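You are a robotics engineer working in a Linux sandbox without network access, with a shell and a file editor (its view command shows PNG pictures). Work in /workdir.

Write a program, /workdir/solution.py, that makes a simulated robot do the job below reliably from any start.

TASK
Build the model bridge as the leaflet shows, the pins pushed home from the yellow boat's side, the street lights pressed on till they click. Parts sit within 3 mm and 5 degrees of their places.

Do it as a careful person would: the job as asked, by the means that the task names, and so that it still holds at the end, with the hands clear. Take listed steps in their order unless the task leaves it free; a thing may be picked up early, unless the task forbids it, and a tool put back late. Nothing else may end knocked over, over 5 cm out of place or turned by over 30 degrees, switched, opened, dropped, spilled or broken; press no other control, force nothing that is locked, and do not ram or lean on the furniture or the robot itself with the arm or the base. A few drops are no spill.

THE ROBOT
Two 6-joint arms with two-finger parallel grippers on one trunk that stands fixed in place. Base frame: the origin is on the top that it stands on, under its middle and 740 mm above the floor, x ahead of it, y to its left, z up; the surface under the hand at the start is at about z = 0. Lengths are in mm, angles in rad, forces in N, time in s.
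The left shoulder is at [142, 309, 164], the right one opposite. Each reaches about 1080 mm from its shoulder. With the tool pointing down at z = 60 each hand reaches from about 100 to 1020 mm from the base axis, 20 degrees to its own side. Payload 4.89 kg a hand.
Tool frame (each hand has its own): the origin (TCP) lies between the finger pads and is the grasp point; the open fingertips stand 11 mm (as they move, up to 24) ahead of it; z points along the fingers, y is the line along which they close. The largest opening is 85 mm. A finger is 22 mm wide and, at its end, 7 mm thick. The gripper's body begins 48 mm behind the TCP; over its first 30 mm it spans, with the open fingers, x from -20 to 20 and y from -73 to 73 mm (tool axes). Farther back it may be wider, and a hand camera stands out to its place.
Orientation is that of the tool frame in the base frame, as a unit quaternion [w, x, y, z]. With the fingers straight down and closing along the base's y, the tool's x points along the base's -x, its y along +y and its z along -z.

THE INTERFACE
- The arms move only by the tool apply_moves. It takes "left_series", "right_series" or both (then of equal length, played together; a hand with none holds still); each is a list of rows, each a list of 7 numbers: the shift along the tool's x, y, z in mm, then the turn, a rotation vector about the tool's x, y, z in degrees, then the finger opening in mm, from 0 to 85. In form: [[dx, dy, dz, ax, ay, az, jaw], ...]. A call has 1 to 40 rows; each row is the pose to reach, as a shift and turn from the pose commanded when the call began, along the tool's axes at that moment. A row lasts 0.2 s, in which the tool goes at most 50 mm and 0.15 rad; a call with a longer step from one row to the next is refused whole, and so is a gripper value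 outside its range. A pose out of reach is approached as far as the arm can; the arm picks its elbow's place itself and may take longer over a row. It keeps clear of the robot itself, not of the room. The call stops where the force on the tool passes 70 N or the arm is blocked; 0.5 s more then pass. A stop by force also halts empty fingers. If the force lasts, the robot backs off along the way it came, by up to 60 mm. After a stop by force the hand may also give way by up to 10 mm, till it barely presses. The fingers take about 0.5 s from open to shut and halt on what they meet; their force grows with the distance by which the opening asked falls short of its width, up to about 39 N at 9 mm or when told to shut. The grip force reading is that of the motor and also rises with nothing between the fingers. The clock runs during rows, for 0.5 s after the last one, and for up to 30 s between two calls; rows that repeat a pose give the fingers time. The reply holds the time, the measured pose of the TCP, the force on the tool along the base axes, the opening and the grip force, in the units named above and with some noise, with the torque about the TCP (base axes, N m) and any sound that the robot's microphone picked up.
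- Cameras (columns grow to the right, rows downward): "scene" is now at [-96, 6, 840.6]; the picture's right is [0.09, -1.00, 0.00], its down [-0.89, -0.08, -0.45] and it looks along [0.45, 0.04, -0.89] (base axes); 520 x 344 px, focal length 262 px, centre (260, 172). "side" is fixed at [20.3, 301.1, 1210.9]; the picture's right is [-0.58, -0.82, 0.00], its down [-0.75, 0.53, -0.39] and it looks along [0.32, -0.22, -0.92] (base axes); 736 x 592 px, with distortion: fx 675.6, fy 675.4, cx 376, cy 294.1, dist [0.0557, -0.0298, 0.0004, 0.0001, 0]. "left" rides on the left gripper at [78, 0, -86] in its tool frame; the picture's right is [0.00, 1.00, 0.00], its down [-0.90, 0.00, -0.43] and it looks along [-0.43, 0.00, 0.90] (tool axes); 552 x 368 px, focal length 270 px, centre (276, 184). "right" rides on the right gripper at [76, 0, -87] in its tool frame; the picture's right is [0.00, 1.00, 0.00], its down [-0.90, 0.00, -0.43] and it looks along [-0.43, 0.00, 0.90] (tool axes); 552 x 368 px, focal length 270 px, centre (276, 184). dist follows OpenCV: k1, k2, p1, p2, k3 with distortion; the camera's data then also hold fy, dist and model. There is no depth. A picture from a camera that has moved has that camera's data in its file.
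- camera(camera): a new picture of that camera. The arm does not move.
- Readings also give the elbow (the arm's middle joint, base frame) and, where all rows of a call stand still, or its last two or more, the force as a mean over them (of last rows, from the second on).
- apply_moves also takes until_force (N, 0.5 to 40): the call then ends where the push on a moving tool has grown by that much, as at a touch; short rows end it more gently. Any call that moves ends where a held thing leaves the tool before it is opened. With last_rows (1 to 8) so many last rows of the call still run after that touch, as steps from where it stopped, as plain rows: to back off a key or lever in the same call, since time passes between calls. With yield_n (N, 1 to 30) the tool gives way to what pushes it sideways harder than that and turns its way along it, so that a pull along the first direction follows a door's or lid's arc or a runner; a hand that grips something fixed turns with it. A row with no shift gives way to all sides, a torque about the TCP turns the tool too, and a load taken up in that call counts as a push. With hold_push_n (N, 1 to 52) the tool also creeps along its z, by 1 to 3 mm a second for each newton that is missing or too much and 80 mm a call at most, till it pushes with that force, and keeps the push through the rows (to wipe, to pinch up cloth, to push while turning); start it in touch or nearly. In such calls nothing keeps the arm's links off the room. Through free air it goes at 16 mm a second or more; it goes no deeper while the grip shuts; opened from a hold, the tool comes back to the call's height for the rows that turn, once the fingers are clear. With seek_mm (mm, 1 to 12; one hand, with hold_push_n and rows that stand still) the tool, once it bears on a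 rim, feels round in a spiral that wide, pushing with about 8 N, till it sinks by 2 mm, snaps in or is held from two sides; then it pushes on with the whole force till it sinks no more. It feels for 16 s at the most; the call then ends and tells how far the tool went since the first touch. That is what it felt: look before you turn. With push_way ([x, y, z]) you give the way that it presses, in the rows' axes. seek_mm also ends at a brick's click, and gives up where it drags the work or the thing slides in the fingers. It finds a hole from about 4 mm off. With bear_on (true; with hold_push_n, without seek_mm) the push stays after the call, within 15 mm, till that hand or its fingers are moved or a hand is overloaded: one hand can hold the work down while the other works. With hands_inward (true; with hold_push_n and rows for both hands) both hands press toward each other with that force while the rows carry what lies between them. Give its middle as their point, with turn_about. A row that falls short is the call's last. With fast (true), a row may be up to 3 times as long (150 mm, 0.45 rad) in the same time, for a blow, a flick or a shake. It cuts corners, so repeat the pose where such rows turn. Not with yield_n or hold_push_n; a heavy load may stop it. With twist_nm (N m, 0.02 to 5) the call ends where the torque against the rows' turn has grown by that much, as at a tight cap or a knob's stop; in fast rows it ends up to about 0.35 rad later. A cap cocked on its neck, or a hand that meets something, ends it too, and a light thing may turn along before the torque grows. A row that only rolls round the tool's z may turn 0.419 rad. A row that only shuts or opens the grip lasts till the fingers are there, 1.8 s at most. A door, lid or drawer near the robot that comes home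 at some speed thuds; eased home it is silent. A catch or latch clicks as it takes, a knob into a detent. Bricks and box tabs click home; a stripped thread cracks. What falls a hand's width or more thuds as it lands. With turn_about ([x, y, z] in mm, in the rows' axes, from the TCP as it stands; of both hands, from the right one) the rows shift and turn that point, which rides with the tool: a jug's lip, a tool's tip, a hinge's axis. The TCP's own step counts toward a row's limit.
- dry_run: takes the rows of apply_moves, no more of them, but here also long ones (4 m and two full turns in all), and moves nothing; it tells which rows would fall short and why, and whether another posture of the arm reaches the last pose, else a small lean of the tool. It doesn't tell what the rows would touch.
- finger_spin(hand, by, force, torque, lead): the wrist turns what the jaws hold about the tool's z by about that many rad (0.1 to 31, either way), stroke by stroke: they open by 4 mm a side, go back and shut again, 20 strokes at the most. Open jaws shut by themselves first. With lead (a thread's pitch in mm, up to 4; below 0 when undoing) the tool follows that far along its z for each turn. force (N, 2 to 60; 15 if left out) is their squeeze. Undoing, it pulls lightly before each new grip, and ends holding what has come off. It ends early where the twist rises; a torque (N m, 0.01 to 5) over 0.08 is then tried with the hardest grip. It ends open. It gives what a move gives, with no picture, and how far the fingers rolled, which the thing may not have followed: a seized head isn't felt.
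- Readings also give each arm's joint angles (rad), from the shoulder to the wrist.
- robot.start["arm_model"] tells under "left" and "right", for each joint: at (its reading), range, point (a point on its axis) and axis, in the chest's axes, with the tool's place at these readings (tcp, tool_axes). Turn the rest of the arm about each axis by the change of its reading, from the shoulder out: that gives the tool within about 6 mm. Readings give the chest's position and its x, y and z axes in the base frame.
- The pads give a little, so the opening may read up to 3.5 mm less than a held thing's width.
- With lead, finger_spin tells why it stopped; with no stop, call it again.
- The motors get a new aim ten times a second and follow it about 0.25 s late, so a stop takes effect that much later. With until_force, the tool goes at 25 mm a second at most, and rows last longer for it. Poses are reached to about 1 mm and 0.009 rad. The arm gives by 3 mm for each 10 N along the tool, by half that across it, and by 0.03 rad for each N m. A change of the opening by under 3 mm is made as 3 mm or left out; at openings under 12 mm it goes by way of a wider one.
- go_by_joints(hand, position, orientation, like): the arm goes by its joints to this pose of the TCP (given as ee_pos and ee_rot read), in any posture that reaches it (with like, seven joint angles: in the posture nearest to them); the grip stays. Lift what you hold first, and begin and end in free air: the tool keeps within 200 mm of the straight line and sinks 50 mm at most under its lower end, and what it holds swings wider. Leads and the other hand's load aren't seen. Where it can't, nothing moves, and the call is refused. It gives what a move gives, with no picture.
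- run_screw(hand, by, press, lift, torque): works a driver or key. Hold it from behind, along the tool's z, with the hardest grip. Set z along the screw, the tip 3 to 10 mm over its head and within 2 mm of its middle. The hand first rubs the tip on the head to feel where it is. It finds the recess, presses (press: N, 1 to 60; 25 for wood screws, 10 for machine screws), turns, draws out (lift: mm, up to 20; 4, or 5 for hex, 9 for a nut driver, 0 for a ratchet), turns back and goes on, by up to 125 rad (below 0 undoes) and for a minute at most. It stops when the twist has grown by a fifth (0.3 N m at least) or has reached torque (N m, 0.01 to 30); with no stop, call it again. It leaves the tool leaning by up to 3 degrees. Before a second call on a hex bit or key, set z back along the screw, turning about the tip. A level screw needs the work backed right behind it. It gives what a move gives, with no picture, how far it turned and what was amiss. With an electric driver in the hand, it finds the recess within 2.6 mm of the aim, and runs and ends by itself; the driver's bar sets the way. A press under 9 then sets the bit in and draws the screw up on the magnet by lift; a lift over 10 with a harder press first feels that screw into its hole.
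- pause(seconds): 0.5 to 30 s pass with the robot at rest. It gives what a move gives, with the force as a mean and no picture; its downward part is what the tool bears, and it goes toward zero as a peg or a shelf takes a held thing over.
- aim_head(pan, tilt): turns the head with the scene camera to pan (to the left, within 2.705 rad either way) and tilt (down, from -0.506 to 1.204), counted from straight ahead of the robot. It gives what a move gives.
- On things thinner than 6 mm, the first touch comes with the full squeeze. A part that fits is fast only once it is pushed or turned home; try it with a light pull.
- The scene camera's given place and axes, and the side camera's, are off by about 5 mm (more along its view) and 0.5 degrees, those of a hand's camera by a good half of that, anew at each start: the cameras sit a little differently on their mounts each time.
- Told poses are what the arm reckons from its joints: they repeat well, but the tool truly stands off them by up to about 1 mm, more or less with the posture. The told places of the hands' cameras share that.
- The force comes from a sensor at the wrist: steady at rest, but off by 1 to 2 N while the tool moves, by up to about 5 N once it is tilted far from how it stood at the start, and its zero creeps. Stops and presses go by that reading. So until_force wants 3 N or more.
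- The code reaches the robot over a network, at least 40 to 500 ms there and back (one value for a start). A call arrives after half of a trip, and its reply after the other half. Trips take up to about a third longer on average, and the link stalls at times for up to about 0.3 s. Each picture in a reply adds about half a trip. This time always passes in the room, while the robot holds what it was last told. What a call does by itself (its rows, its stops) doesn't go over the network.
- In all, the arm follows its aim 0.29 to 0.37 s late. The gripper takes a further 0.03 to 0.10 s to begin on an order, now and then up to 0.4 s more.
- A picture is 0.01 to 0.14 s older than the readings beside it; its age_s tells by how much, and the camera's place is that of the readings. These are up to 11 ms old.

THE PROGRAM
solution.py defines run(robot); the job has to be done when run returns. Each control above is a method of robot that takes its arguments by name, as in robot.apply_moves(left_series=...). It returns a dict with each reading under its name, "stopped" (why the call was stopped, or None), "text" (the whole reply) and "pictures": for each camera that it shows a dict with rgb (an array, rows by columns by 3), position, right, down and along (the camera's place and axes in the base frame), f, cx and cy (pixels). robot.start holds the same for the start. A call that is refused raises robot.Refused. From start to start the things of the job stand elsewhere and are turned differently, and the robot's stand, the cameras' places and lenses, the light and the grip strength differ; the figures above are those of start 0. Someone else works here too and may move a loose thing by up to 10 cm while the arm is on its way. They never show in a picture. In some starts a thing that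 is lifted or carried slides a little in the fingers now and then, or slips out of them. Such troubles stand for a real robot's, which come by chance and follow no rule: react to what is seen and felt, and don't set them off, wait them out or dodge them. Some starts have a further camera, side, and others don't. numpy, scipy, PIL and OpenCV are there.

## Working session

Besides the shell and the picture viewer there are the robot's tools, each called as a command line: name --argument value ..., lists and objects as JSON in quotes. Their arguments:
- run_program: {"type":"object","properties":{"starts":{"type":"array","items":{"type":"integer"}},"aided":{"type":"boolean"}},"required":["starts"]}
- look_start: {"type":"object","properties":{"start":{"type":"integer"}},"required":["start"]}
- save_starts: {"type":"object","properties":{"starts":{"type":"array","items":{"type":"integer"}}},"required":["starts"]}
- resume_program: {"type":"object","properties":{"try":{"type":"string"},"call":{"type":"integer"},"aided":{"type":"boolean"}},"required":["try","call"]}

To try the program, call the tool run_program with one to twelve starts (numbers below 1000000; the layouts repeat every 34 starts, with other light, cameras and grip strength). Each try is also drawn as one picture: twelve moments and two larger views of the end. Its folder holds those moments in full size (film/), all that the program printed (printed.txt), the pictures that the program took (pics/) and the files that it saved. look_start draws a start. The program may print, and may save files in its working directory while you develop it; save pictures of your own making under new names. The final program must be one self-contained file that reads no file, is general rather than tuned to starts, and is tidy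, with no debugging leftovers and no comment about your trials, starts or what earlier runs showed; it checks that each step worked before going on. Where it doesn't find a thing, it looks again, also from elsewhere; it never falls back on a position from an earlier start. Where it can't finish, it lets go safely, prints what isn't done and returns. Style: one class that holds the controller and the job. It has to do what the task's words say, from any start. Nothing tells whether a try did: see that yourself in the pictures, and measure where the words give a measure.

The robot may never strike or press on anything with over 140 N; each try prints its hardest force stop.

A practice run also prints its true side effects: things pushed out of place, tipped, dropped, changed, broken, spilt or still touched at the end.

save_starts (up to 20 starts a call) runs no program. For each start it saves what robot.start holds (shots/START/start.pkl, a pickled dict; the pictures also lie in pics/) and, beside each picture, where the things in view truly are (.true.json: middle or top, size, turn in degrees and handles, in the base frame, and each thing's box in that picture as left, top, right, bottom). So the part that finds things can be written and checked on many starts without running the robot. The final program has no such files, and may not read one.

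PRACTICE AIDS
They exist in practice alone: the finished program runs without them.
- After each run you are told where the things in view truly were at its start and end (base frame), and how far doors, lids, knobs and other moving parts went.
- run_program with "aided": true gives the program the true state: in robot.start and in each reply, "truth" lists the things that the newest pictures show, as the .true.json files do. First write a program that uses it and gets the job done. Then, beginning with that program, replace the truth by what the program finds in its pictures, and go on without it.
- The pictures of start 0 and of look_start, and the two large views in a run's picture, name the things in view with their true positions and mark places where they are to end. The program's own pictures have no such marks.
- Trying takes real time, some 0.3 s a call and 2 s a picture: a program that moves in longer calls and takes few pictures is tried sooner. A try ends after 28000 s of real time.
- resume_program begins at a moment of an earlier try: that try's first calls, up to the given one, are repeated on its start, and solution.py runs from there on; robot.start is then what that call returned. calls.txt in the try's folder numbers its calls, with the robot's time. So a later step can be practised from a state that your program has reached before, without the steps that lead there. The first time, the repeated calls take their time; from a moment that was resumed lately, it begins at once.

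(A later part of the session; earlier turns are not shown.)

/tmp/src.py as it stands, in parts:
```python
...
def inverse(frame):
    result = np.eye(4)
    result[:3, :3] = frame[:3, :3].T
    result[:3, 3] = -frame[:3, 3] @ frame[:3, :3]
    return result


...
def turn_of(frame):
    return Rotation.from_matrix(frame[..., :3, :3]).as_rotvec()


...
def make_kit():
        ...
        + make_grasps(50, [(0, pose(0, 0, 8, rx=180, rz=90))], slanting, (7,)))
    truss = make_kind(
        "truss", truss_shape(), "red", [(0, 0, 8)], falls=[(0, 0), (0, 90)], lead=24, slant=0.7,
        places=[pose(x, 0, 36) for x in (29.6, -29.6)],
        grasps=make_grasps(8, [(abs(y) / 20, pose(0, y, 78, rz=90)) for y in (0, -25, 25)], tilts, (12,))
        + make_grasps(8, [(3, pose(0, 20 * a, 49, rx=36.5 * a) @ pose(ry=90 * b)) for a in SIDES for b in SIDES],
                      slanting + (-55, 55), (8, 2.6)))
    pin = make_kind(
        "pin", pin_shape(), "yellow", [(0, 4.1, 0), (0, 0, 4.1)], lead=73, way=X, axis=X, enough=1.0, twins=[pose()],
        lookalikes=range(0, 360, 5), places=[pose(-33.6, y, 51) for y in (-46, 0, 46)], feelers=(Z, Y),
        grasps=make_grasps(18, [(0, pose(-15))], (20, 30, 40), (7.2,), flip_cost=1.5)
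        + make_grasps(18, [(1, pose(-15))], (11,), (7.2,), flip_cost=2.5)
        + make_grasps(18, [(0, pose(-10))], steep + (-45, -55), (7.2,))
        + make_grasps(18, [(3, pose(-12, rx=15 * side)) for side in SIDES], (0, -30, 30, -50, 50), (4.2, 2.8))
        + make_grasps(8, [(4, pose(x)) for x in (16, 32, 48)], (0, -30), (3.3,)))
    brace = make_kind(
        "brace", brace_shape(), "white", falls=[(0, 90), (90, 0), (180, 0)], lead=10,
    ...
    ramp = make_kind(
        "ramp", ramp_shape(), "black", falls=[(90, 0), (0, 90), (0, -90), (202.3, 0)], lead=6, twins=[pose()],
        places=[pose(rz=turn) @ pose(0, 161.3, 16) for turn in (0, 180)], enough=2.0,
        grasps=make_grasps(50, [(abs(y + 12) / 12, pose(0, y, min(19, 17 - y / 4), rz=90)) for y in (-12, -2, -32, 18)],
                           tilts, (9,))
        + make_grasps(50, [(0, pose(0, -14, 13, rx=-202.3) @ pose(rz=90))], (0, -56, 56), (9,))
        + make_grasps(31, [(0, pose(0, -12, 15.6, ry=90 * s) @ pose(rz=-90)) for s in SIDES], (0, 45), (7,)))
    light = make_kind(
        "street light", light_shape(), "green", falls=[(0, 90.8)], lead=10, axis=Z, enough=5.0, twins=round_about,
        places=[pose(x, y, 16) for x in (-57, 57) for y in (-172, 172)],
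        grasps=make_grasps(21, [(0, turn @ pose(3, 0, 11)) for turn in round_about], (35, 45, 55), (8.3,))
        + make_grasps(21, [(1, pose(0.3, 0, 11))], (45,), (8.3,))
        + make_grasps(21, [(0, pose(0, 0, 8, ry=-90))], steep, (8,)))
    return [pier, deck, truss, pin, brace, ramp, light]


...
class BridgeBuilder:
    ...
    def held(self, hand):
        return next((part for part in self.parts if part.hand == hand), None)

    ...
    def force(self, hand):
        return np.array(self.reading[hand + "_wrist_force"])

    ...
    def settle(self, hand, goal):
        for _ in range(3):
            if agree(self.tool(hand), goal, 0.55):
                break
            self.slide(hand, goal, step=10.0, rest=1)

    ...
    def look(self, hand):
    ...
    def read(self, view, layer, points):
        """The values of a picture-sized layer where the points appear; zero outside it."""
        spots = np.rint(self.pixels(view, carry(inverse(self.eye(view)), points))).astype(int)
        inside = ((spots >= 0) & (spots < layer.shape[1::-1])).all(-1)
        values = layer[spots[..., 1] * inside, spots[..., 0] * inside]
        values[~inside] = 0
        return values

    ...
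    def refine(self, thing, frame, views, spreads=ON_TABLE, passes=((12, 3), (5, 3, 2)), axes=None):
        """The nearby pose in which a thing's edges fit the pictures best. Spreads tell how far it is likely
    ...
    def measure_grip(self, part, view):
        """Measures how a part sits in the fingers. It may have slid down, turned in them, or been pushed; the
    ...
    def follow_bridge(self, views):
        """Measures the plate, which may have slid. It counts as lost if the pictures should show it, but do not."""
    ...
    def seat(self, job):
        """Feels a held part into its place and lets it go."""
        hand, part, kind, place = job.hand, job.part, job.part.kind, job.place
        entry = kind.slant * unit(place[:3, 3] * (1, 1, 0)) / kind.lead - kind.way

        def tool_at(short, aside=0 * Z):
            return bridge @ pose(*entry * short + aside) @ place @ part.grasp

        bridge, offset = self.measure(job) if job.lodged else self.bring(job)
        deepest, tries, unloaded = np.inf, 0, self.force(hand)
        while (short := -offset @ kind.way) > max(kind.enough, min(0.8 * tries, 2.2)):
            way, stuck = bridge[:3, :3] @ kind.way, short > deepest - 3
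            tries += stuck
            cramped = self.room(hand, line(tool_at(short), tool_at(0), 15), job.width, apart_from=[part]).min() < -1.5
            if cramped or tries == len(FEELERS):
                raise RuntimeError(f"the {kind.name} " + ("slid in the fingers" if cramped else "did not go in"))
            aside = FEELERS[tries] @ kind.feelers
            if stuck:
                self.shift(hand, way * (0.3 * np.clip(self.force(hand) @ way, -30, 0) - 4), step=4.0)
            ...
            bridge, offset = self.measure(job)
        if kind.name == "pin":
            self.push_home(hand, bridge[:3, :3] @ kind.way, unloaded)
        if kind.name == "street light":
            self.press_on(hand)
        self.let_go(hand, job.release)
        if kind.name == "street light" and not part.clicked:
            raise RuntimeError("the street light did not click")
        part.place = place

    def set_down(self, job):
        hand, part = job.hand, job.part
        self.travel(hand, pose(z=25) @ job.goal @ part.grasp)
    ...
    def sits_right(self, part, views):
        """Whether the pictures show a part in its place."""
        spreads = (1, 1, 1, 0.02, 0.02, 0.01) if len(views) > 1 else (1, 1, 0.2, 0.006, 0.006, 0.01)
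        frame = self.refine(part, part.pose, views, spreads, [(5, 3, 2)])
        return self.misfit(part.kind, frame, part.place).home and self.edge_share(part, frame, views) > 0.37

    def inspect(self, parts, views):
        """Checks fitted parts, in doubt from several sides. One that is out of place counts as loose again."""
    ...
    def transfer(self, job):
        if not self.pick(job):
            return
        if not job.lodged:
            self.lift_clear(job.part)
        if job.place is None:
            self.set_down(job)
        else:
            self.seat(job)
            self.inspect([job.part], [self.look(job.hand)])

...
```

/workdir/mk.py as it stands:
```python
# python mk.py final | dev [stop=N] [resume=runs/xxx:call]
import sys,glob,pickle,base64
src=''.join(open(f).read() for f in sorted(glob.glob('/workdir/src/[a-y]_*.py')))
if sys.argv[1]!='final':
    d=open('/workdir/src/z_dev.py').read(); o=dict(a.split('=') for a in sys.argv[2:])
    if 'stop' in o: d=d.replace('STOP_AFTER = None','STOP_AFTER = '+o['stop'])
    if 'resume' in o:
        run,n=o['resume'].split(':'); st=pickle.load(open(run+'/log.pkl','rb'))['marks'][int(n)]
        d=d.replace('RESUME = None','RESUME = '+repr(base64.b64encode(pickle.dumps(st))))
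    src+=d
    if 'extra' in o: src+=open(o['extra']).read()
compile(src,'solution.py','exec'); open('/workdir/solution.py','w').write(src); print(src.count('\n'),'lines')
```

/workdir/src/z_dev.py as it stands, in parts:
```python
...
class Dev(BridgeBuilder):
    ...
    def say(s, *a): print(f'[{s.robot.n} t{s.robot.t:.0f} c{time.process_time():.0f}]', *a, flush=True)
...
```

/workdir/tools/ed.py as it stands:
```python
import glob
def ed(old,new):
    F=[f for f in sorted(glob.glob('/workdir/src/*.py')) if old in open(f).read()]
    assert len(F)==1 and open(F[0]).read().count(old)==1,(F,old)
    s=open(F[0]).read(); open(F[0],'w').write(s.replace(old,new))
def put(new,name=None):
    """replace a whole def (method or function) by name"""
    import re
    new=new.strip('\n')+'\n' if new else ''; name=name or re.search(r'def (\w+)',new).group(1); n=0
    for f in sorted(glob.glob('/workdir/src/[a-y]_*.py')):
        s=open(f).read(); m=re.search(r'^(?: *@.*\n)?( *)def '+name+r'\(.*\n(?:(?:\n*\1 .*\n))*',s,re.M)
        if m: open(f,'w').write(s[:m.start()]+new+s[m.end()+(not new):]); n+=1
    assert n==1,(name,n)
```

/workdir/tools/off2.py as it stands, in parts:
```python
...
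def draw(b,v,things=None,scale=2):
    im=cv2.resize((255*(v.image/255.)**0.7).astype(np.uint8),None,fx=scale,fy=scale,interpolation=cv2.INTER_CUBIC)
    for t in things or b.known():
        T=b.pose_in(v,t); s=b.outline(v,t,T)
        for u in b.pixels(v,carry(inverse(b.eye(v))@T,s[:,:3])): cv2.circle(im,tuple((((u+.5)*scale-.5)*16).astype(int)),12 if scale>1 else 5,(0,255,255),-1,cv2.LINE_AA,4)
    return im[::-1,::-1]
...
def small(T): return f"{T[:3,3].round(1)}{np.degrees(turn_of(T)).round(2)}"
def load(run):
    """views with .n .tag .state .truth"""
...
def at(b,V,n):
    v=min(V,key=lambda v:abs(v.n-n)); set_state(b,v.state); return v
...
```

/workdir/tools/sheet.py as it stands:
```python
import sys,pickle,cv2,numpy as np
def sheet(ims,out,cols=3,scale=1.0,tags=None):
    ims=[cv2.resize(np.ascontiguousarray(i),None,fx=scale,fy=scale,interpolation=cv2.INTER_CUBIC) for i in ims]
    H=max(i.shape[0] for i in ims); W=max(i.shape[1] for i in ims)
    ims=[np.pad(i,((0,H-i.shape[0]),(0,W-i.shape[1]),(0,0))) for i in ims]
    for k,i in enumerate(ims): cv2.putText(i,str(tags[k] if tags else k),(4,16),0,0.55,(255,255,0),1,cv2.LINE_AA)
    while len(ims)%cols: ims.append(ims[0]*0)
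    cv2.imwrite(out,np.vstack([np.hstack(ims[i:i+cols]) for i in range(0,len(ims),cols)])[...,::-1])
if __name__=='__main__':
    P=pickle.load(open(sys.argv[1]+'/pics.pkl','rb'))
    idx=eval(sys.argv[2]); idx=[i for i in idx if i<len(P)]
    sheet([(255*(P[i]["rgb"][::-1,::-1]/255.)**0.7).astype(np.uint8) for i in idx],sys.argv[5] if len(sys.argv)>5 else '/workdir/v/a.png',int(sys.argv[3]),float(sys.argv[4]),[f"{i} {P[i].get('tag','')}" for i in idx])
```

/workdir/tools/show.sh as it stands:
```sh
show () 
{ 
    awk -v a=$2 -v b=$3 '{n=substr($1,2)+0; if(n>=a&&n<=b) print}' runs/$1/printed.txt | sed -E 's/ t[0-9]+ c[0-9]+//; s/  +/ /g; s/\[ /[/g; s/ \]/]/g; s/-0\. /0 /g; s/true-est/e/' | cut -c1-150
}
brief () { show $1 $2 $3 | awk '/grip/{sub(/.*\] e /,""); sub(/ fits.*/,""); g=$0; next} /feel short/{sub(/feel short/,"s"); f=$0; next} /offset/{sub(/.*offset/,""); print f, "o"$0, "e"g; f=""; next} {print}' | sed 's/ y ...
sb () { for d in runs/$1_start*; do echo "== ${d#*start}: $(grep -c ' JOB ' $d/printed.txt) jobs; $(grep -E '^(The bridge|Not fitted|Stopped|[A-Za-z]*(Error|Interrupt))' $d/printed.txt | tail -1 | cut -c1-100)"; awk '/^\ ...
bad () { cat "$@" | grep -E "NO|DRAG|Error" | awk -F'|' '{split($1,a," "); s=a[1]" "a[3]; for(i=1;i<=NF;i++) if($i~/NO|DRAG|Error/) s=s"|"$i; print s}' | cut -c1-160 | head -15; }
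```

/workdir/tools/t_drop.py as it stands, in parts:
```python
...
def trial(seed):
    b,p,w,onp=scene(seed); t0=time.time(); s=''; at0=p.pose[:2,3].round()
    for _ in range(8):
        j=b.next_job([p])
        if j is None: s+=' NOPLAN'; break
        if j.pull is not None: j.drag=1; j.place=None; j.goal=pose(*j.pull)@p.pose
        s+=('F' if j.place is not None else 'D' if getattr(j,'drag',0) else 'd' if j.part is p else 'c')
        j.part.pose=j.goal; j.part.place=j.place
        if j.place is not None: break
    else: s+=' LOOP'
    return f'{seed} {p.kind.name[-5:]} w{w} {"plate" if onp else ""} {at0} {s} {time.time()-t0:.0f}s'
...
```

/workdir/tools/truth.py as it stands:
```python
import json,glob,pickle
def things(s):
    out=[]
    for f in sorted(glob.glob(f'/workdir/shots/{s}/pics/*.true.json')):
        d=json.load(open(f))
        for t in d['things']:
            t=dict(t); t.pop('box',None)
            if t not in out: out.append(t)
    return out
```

```bash
cd /workdir && source tools/show.sh; brief 019_start11 140 350 | cut -c1-130; brief 019_start6 255 290 | cut -c1-130; grep -h "home went" runs/019_*/printed.txt | awk '{printf "%s/%s ", $6, $8}'
```

```text
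[143] s -0.2 F [0.3 0.2 -0.2] o [0.4 -0.2 0.] e[0.3 0.2 0.1] y-0.4 t0
[147] sits True deck [0.5 0 -0.1][0.3 0. 0.4] 0.78 e [0.9 -0.2 0.] y-0.1 t0
[148] JOB truss left from [482.8 482.2 8.][0. 0. 166.8] to place[29.6 0. 36.][0. 0. 0.] grasp [0 0 90.4][180. 0. 90.] room 17.0
[162] picked True moved [-1. 1.3 0.][0. 0. 0.1] e [0.5 1.4 0.] y0.1 t0 gap 8.0
 o [0.5 0.9 33.6] e[0.6 -2.2 -3.5] y-0.1 t0
[176] s 3.9 F [-0.3 2. 5.5] o [0.8 1.5 3.8] e[0.3 -2.6 -3.7] y-0.1 t0
[192] s 4.0 F [-0.4 6.9 6.2] o [0.2 0.8 4.] e[1. -2.7 -3.9] y-0.1 t0
[206] s 3.6 F [-2.2 3.1 5.5] o [1.1 0.8 3.8] e[-0.1 -2.4 -3.7] y-0.0 t0
[214] s 4.7 F [0.9 2.6 2.9] o [-0.8 0.5 4.5] e[0.9 -2.1 -3.4] y-0.3 t0
[230] s 3.5 F [0.5 2. 6.] o [0.4 2.2 3.7] e[0.8 -2.7 -3.6] y-0.1 t0
[237] s 6.3 F [-0.5 9. 6.7] o [0.5 -1.2 6.2] e[0.4 -2.1 -3.1] y-0.0 t1
[244] s 7.0 F [-3.3 -3.7 4.3] o [1.9 1. 6.8] e[-0.3 -1.2 -3.7] y-0.0 t2
[263] s 10.8 F [0.2 7.4 7.6] o [-1.3 -1.6 10.7] e[1.2 -1.2 -3.6] y-0.3 t2
[270] s 10.8 F [-5.1 1.1 4.9] o [2.3 -1.5 11.1] e[-0.4 -1.4 -4.1] y-0.2 t1
[280] s 3.6 F [0.3 -0.7 5.8] o [-1.4 2.1 3.6] e[1. -1.9 -3.4] y-0.4 t0
[289] s 5.3 F [-5.9 5.1 6.7] o [2.7 -0.2 5.2] e[-0.2 -1.4 -3.1] y-0.3 t2
[313] s 3.8 F [5.8 -2.5 3.1] o [-3. 2.1 3.8] e[2.1 -2.8 -3.7] y0.3 t1
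[324] FIND AGAIN [('truss', array([489.1, 106.3, 4.]))]
[332] bridge [-1.8 0.2 0.][0. 0. 0.1]
[332] search truss 0.65 [489. 106.7 -0.][0. 0. 45.]
[333] JOB truss left from [489. 106.7 -0.][0. 0. 45.] to place[29.6 0. 36.][0. 0. 180.] grasp [0 0 90.4][180. 0. 90.] room 30.0
[342] picked True moved [0.1 0.8 0.][0. 0. -0.2] e [1.5 -1.3 0.] y0.2 t0 gap 8.0
[321] s -1.2 F [-1.1 1.3 4.8] o [-0.7 -1.8 35.9] e[0.5 0.6 0.2] y-0.1 t0
[255] s -1.4 F [0.5 0.7 -1.3] o [1.5 -0.3 -0.6] e
[258] home went 0.8 F 4.5
[261] sits True pin [1.1 -0.1 0.][0. 0. 0.1] 0.88 e [2. 0.3 0.] y-0.1 t1
[262] JOB pin right from [445.6 -218.5 8.9][0. 4.1 -113.] to place[-33.6 46. 51.][0. 0. 0.] grasp [-22.1 0. 19.4][180. 20. 180.] r
[280] picked True moved [-0.2 0.5 -0.][0. 0. -0.1] e [0.3 0.8 -0.] y0.2 t4 gap 18.0
 o [-84.6 1.3 -39.2] e[0.4 0.4 23.1] y-2.7 t21
0.3/3.8 0.5/3.2 0.4/3.9 0.9/4.0 0.4/3.7 1.2/4.1 0.7/6.4 0.1/4.5 2.2/0.7 0.2/3.5 0.5/3.3 1.4/6.3 1.5/4.0 0.7/3.4 0.5/3.8 0.5/5.2 1.4/3.2 0.1/4.0 0.0/4.3 0.5/4.2 2.0/0.7 0.4/4.1 0.9/4.6 0.2/3.3 0.1/4.4 2.8/0.4 0.8/3.8 0.8/4.5 1.7/0.7 0.2/3.6 1.5/3.9 0.4/4.0 0.4/5.9 0.3/5.7 0.6/6.3 
```

```bash
cd /workdir && export OMP_NUM_THREADS=1; source tools/show.sh; show 019_start6 284 310; cat > /tmp/t.py <<'E'
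exec(open('tools/off2.py').read())
b,V=load('runs/019_start6')
v=at(b,V,284); p=b.held(v.hand); ims=[draw(b,v,[p],2)[250:736,400:700]]
b.measure_grip(p,v); ims.append(draw(b,v,[p],2)[250:736,400:700])
b,V=load('runs/019_start11')
v=at(b,V,166); p=b.held(v.hand); ims.append(draw(b,v,[p],2)[50:536,400:700]); g=p.grasp
f=b.fits
def fits(t,fr,vs):
    r=f(t,fr,vs); print(small(g@inverse(v.tool)@fr),round(r,3)); return r
b.fits=fits; b.measure_grip(p,v); ims.append(draw(b,v,[p],2)[50:536,400:700])
cv2.imwrite('/tmp/o.png',np.hstack(ims)[...,::-1])
E
python /tmp/t.py
```

```text
[284] grip [4.5 -0.2 -21.4][0 41. 0.1] e [0.4 0.4 23.1] yaw -2.7 tilt 21 fits 0.65
[284] offset [-84.6 1.3 -39.2]
[288] grip [-8.8 0.2 -0.][0 -0.9 0.1] e [0.4 -3.9 16.9] yaw 4.0 tilt 22 fits 0.6
[292] feel short -1.4 F [-1.5 0.7 -1.7]
[294] FIND AGAIN [('pin', array([490.1, 156.4, 38.9]))]
[302] search pin 0.67 [489.5 161.4 8.9][0. 4.1 90.1]
[303] JOB pin left from [489.5 161.4 8.9][0. 4.1 90.1] to place[-33.6 46. 51.][0. 0. 0.] grasp [-22.1 0. 19.4][180. 20. 180.] room 3.0
[-0.1  0.6 -0. ][-0.12 -0.06  0.04] 0.629
[-0.1 -0.2 -3.8][ 0.16 -0.04  0.06] 0.634
[ 0.1 -0.9 -8.9][-0.05  0.04  0.01] 0.657
[-0.3 -2.6 -0.1][-2.52  0.09  0.09] 0.641
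[ 0.1 -0.7 -2.8][ 0.45 -0.22  0.06] 0.66
```

View /tmp/o.png

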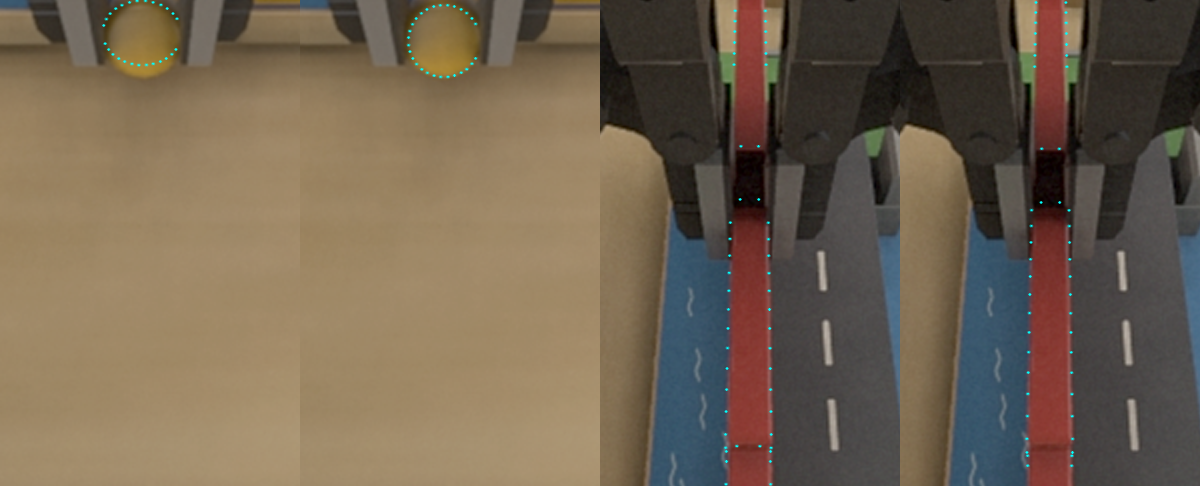

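```bash
cd /workdir && export OMP_NUM_THREADS=1; cat > /tmp/e.py <<'E'
exec(open('tools/ed.py').read())
ed('''        """Feels a held part into its place and lets it go."""''','''        """Feels a held part into its place and lets it go; tells whether it went all the way. One that keeps
        stopping a little short is let go as well, since it may have slid in the fingers unseen."""''')
ed('''        while (short := -offset @ kind.way) > max(kind.enough, min(0.8 * tries, 2.2)):''','''        leeway = 0 if job.lodged else min(kind.lead / 3, 8)
        while (short := -offset @ kind.way) > kind.enough + leeway * (tries > 2):''')
ed('''        part.place = place

''','''        part.place = place
        return short <= kind.enough

''')
ed('''            self.seat(job)
            self.inspect([job.part], [self.look(job.hand)])''','''            self.inspect([job.part], [self.look(job.hand)] if self.seat(job) else [])''')
ed('axis=X, enough=1.0','axis=X, enough=2.0')
ed('axis=Z, enough=5.0,','axis=Z,')
ed('''        for _ in range(3):
            if (unloaded - self.force(hand)) @ way < 3:''','''        for _ in range(8):
            if (unloaded - self.force(hand)) @ way < 3:''')
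ed('''        frame = self.refine(part, part.pose, views, spreads, [(5, 3, 2)])
        return self.misfit''','''        frame = self.refine(part, part.pose, views, spreads, [(5, 3, 2)])
        return self.misfit''')
E
python /tmp/e.py; python - <<'E'
exec(open('/workdir/tools/off2.py').read())
b,V=load('runs/019_start11'); v=at(b,V,147); p=b.parts[2]; b.follow_bridge([]); print(b.sits_right(p,[]),b.sits_right(p,[v]))
E
cat > tools/x_drop.py <<'E'

class Dropper(Dev):
    """practice only: lets chosen parts go in mid-air"""
    def get_ready(s):
        super().get_ready(); R = np.random.default_rng(int(abs(s.robot.start['left_ee_pos'][0]) * 10) + SALT)
        names = R.choice(DROPS, NDROP, replace=False); s.drops_ = {n: R.integers(1, 16) for n in names}; s.say('DROPS', s.drops_)
    def send(s, hand, poses, **k):
        p = s.held(hand)
        if p and p.kind.name in s.drops_ and len(poses) > 10 and not k:
            n = min(s.drops_.pop(p.kind.name), len(poses) - 8); T = list(poses)
            steps = inverse(s.aim[hand]) @ np.array(T[:n + 6])
            rows = np.c_[steps[:, :3, 3], np.degrees(turn_of(steps)), [0] * n + [min(85, p.width + 14)] * 3 + [0] * 3]
            s.reading = s.robot.apply_moves(**{hand + '_series': rows.tolist()}); s.aim[hand] = T[n + 5]; poses = T[n + 5:]
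            s.say('DROPPED', p.kind.name, T[n][:3, 3])
        return super().send(hand, poses, **k)
Dev = Dropper
SALT = 0; NDROP = 2
DROPS = ['truss', 'street light', 'ramp', 'brace', 'pin', 'pier', 'deck']
E
python mk.py dev extra=tools/x_drop.py
```

```text
False True
1852 lines
```

```bash
cd /workdir && python mk.py dev
```

```text
1834 lines
```

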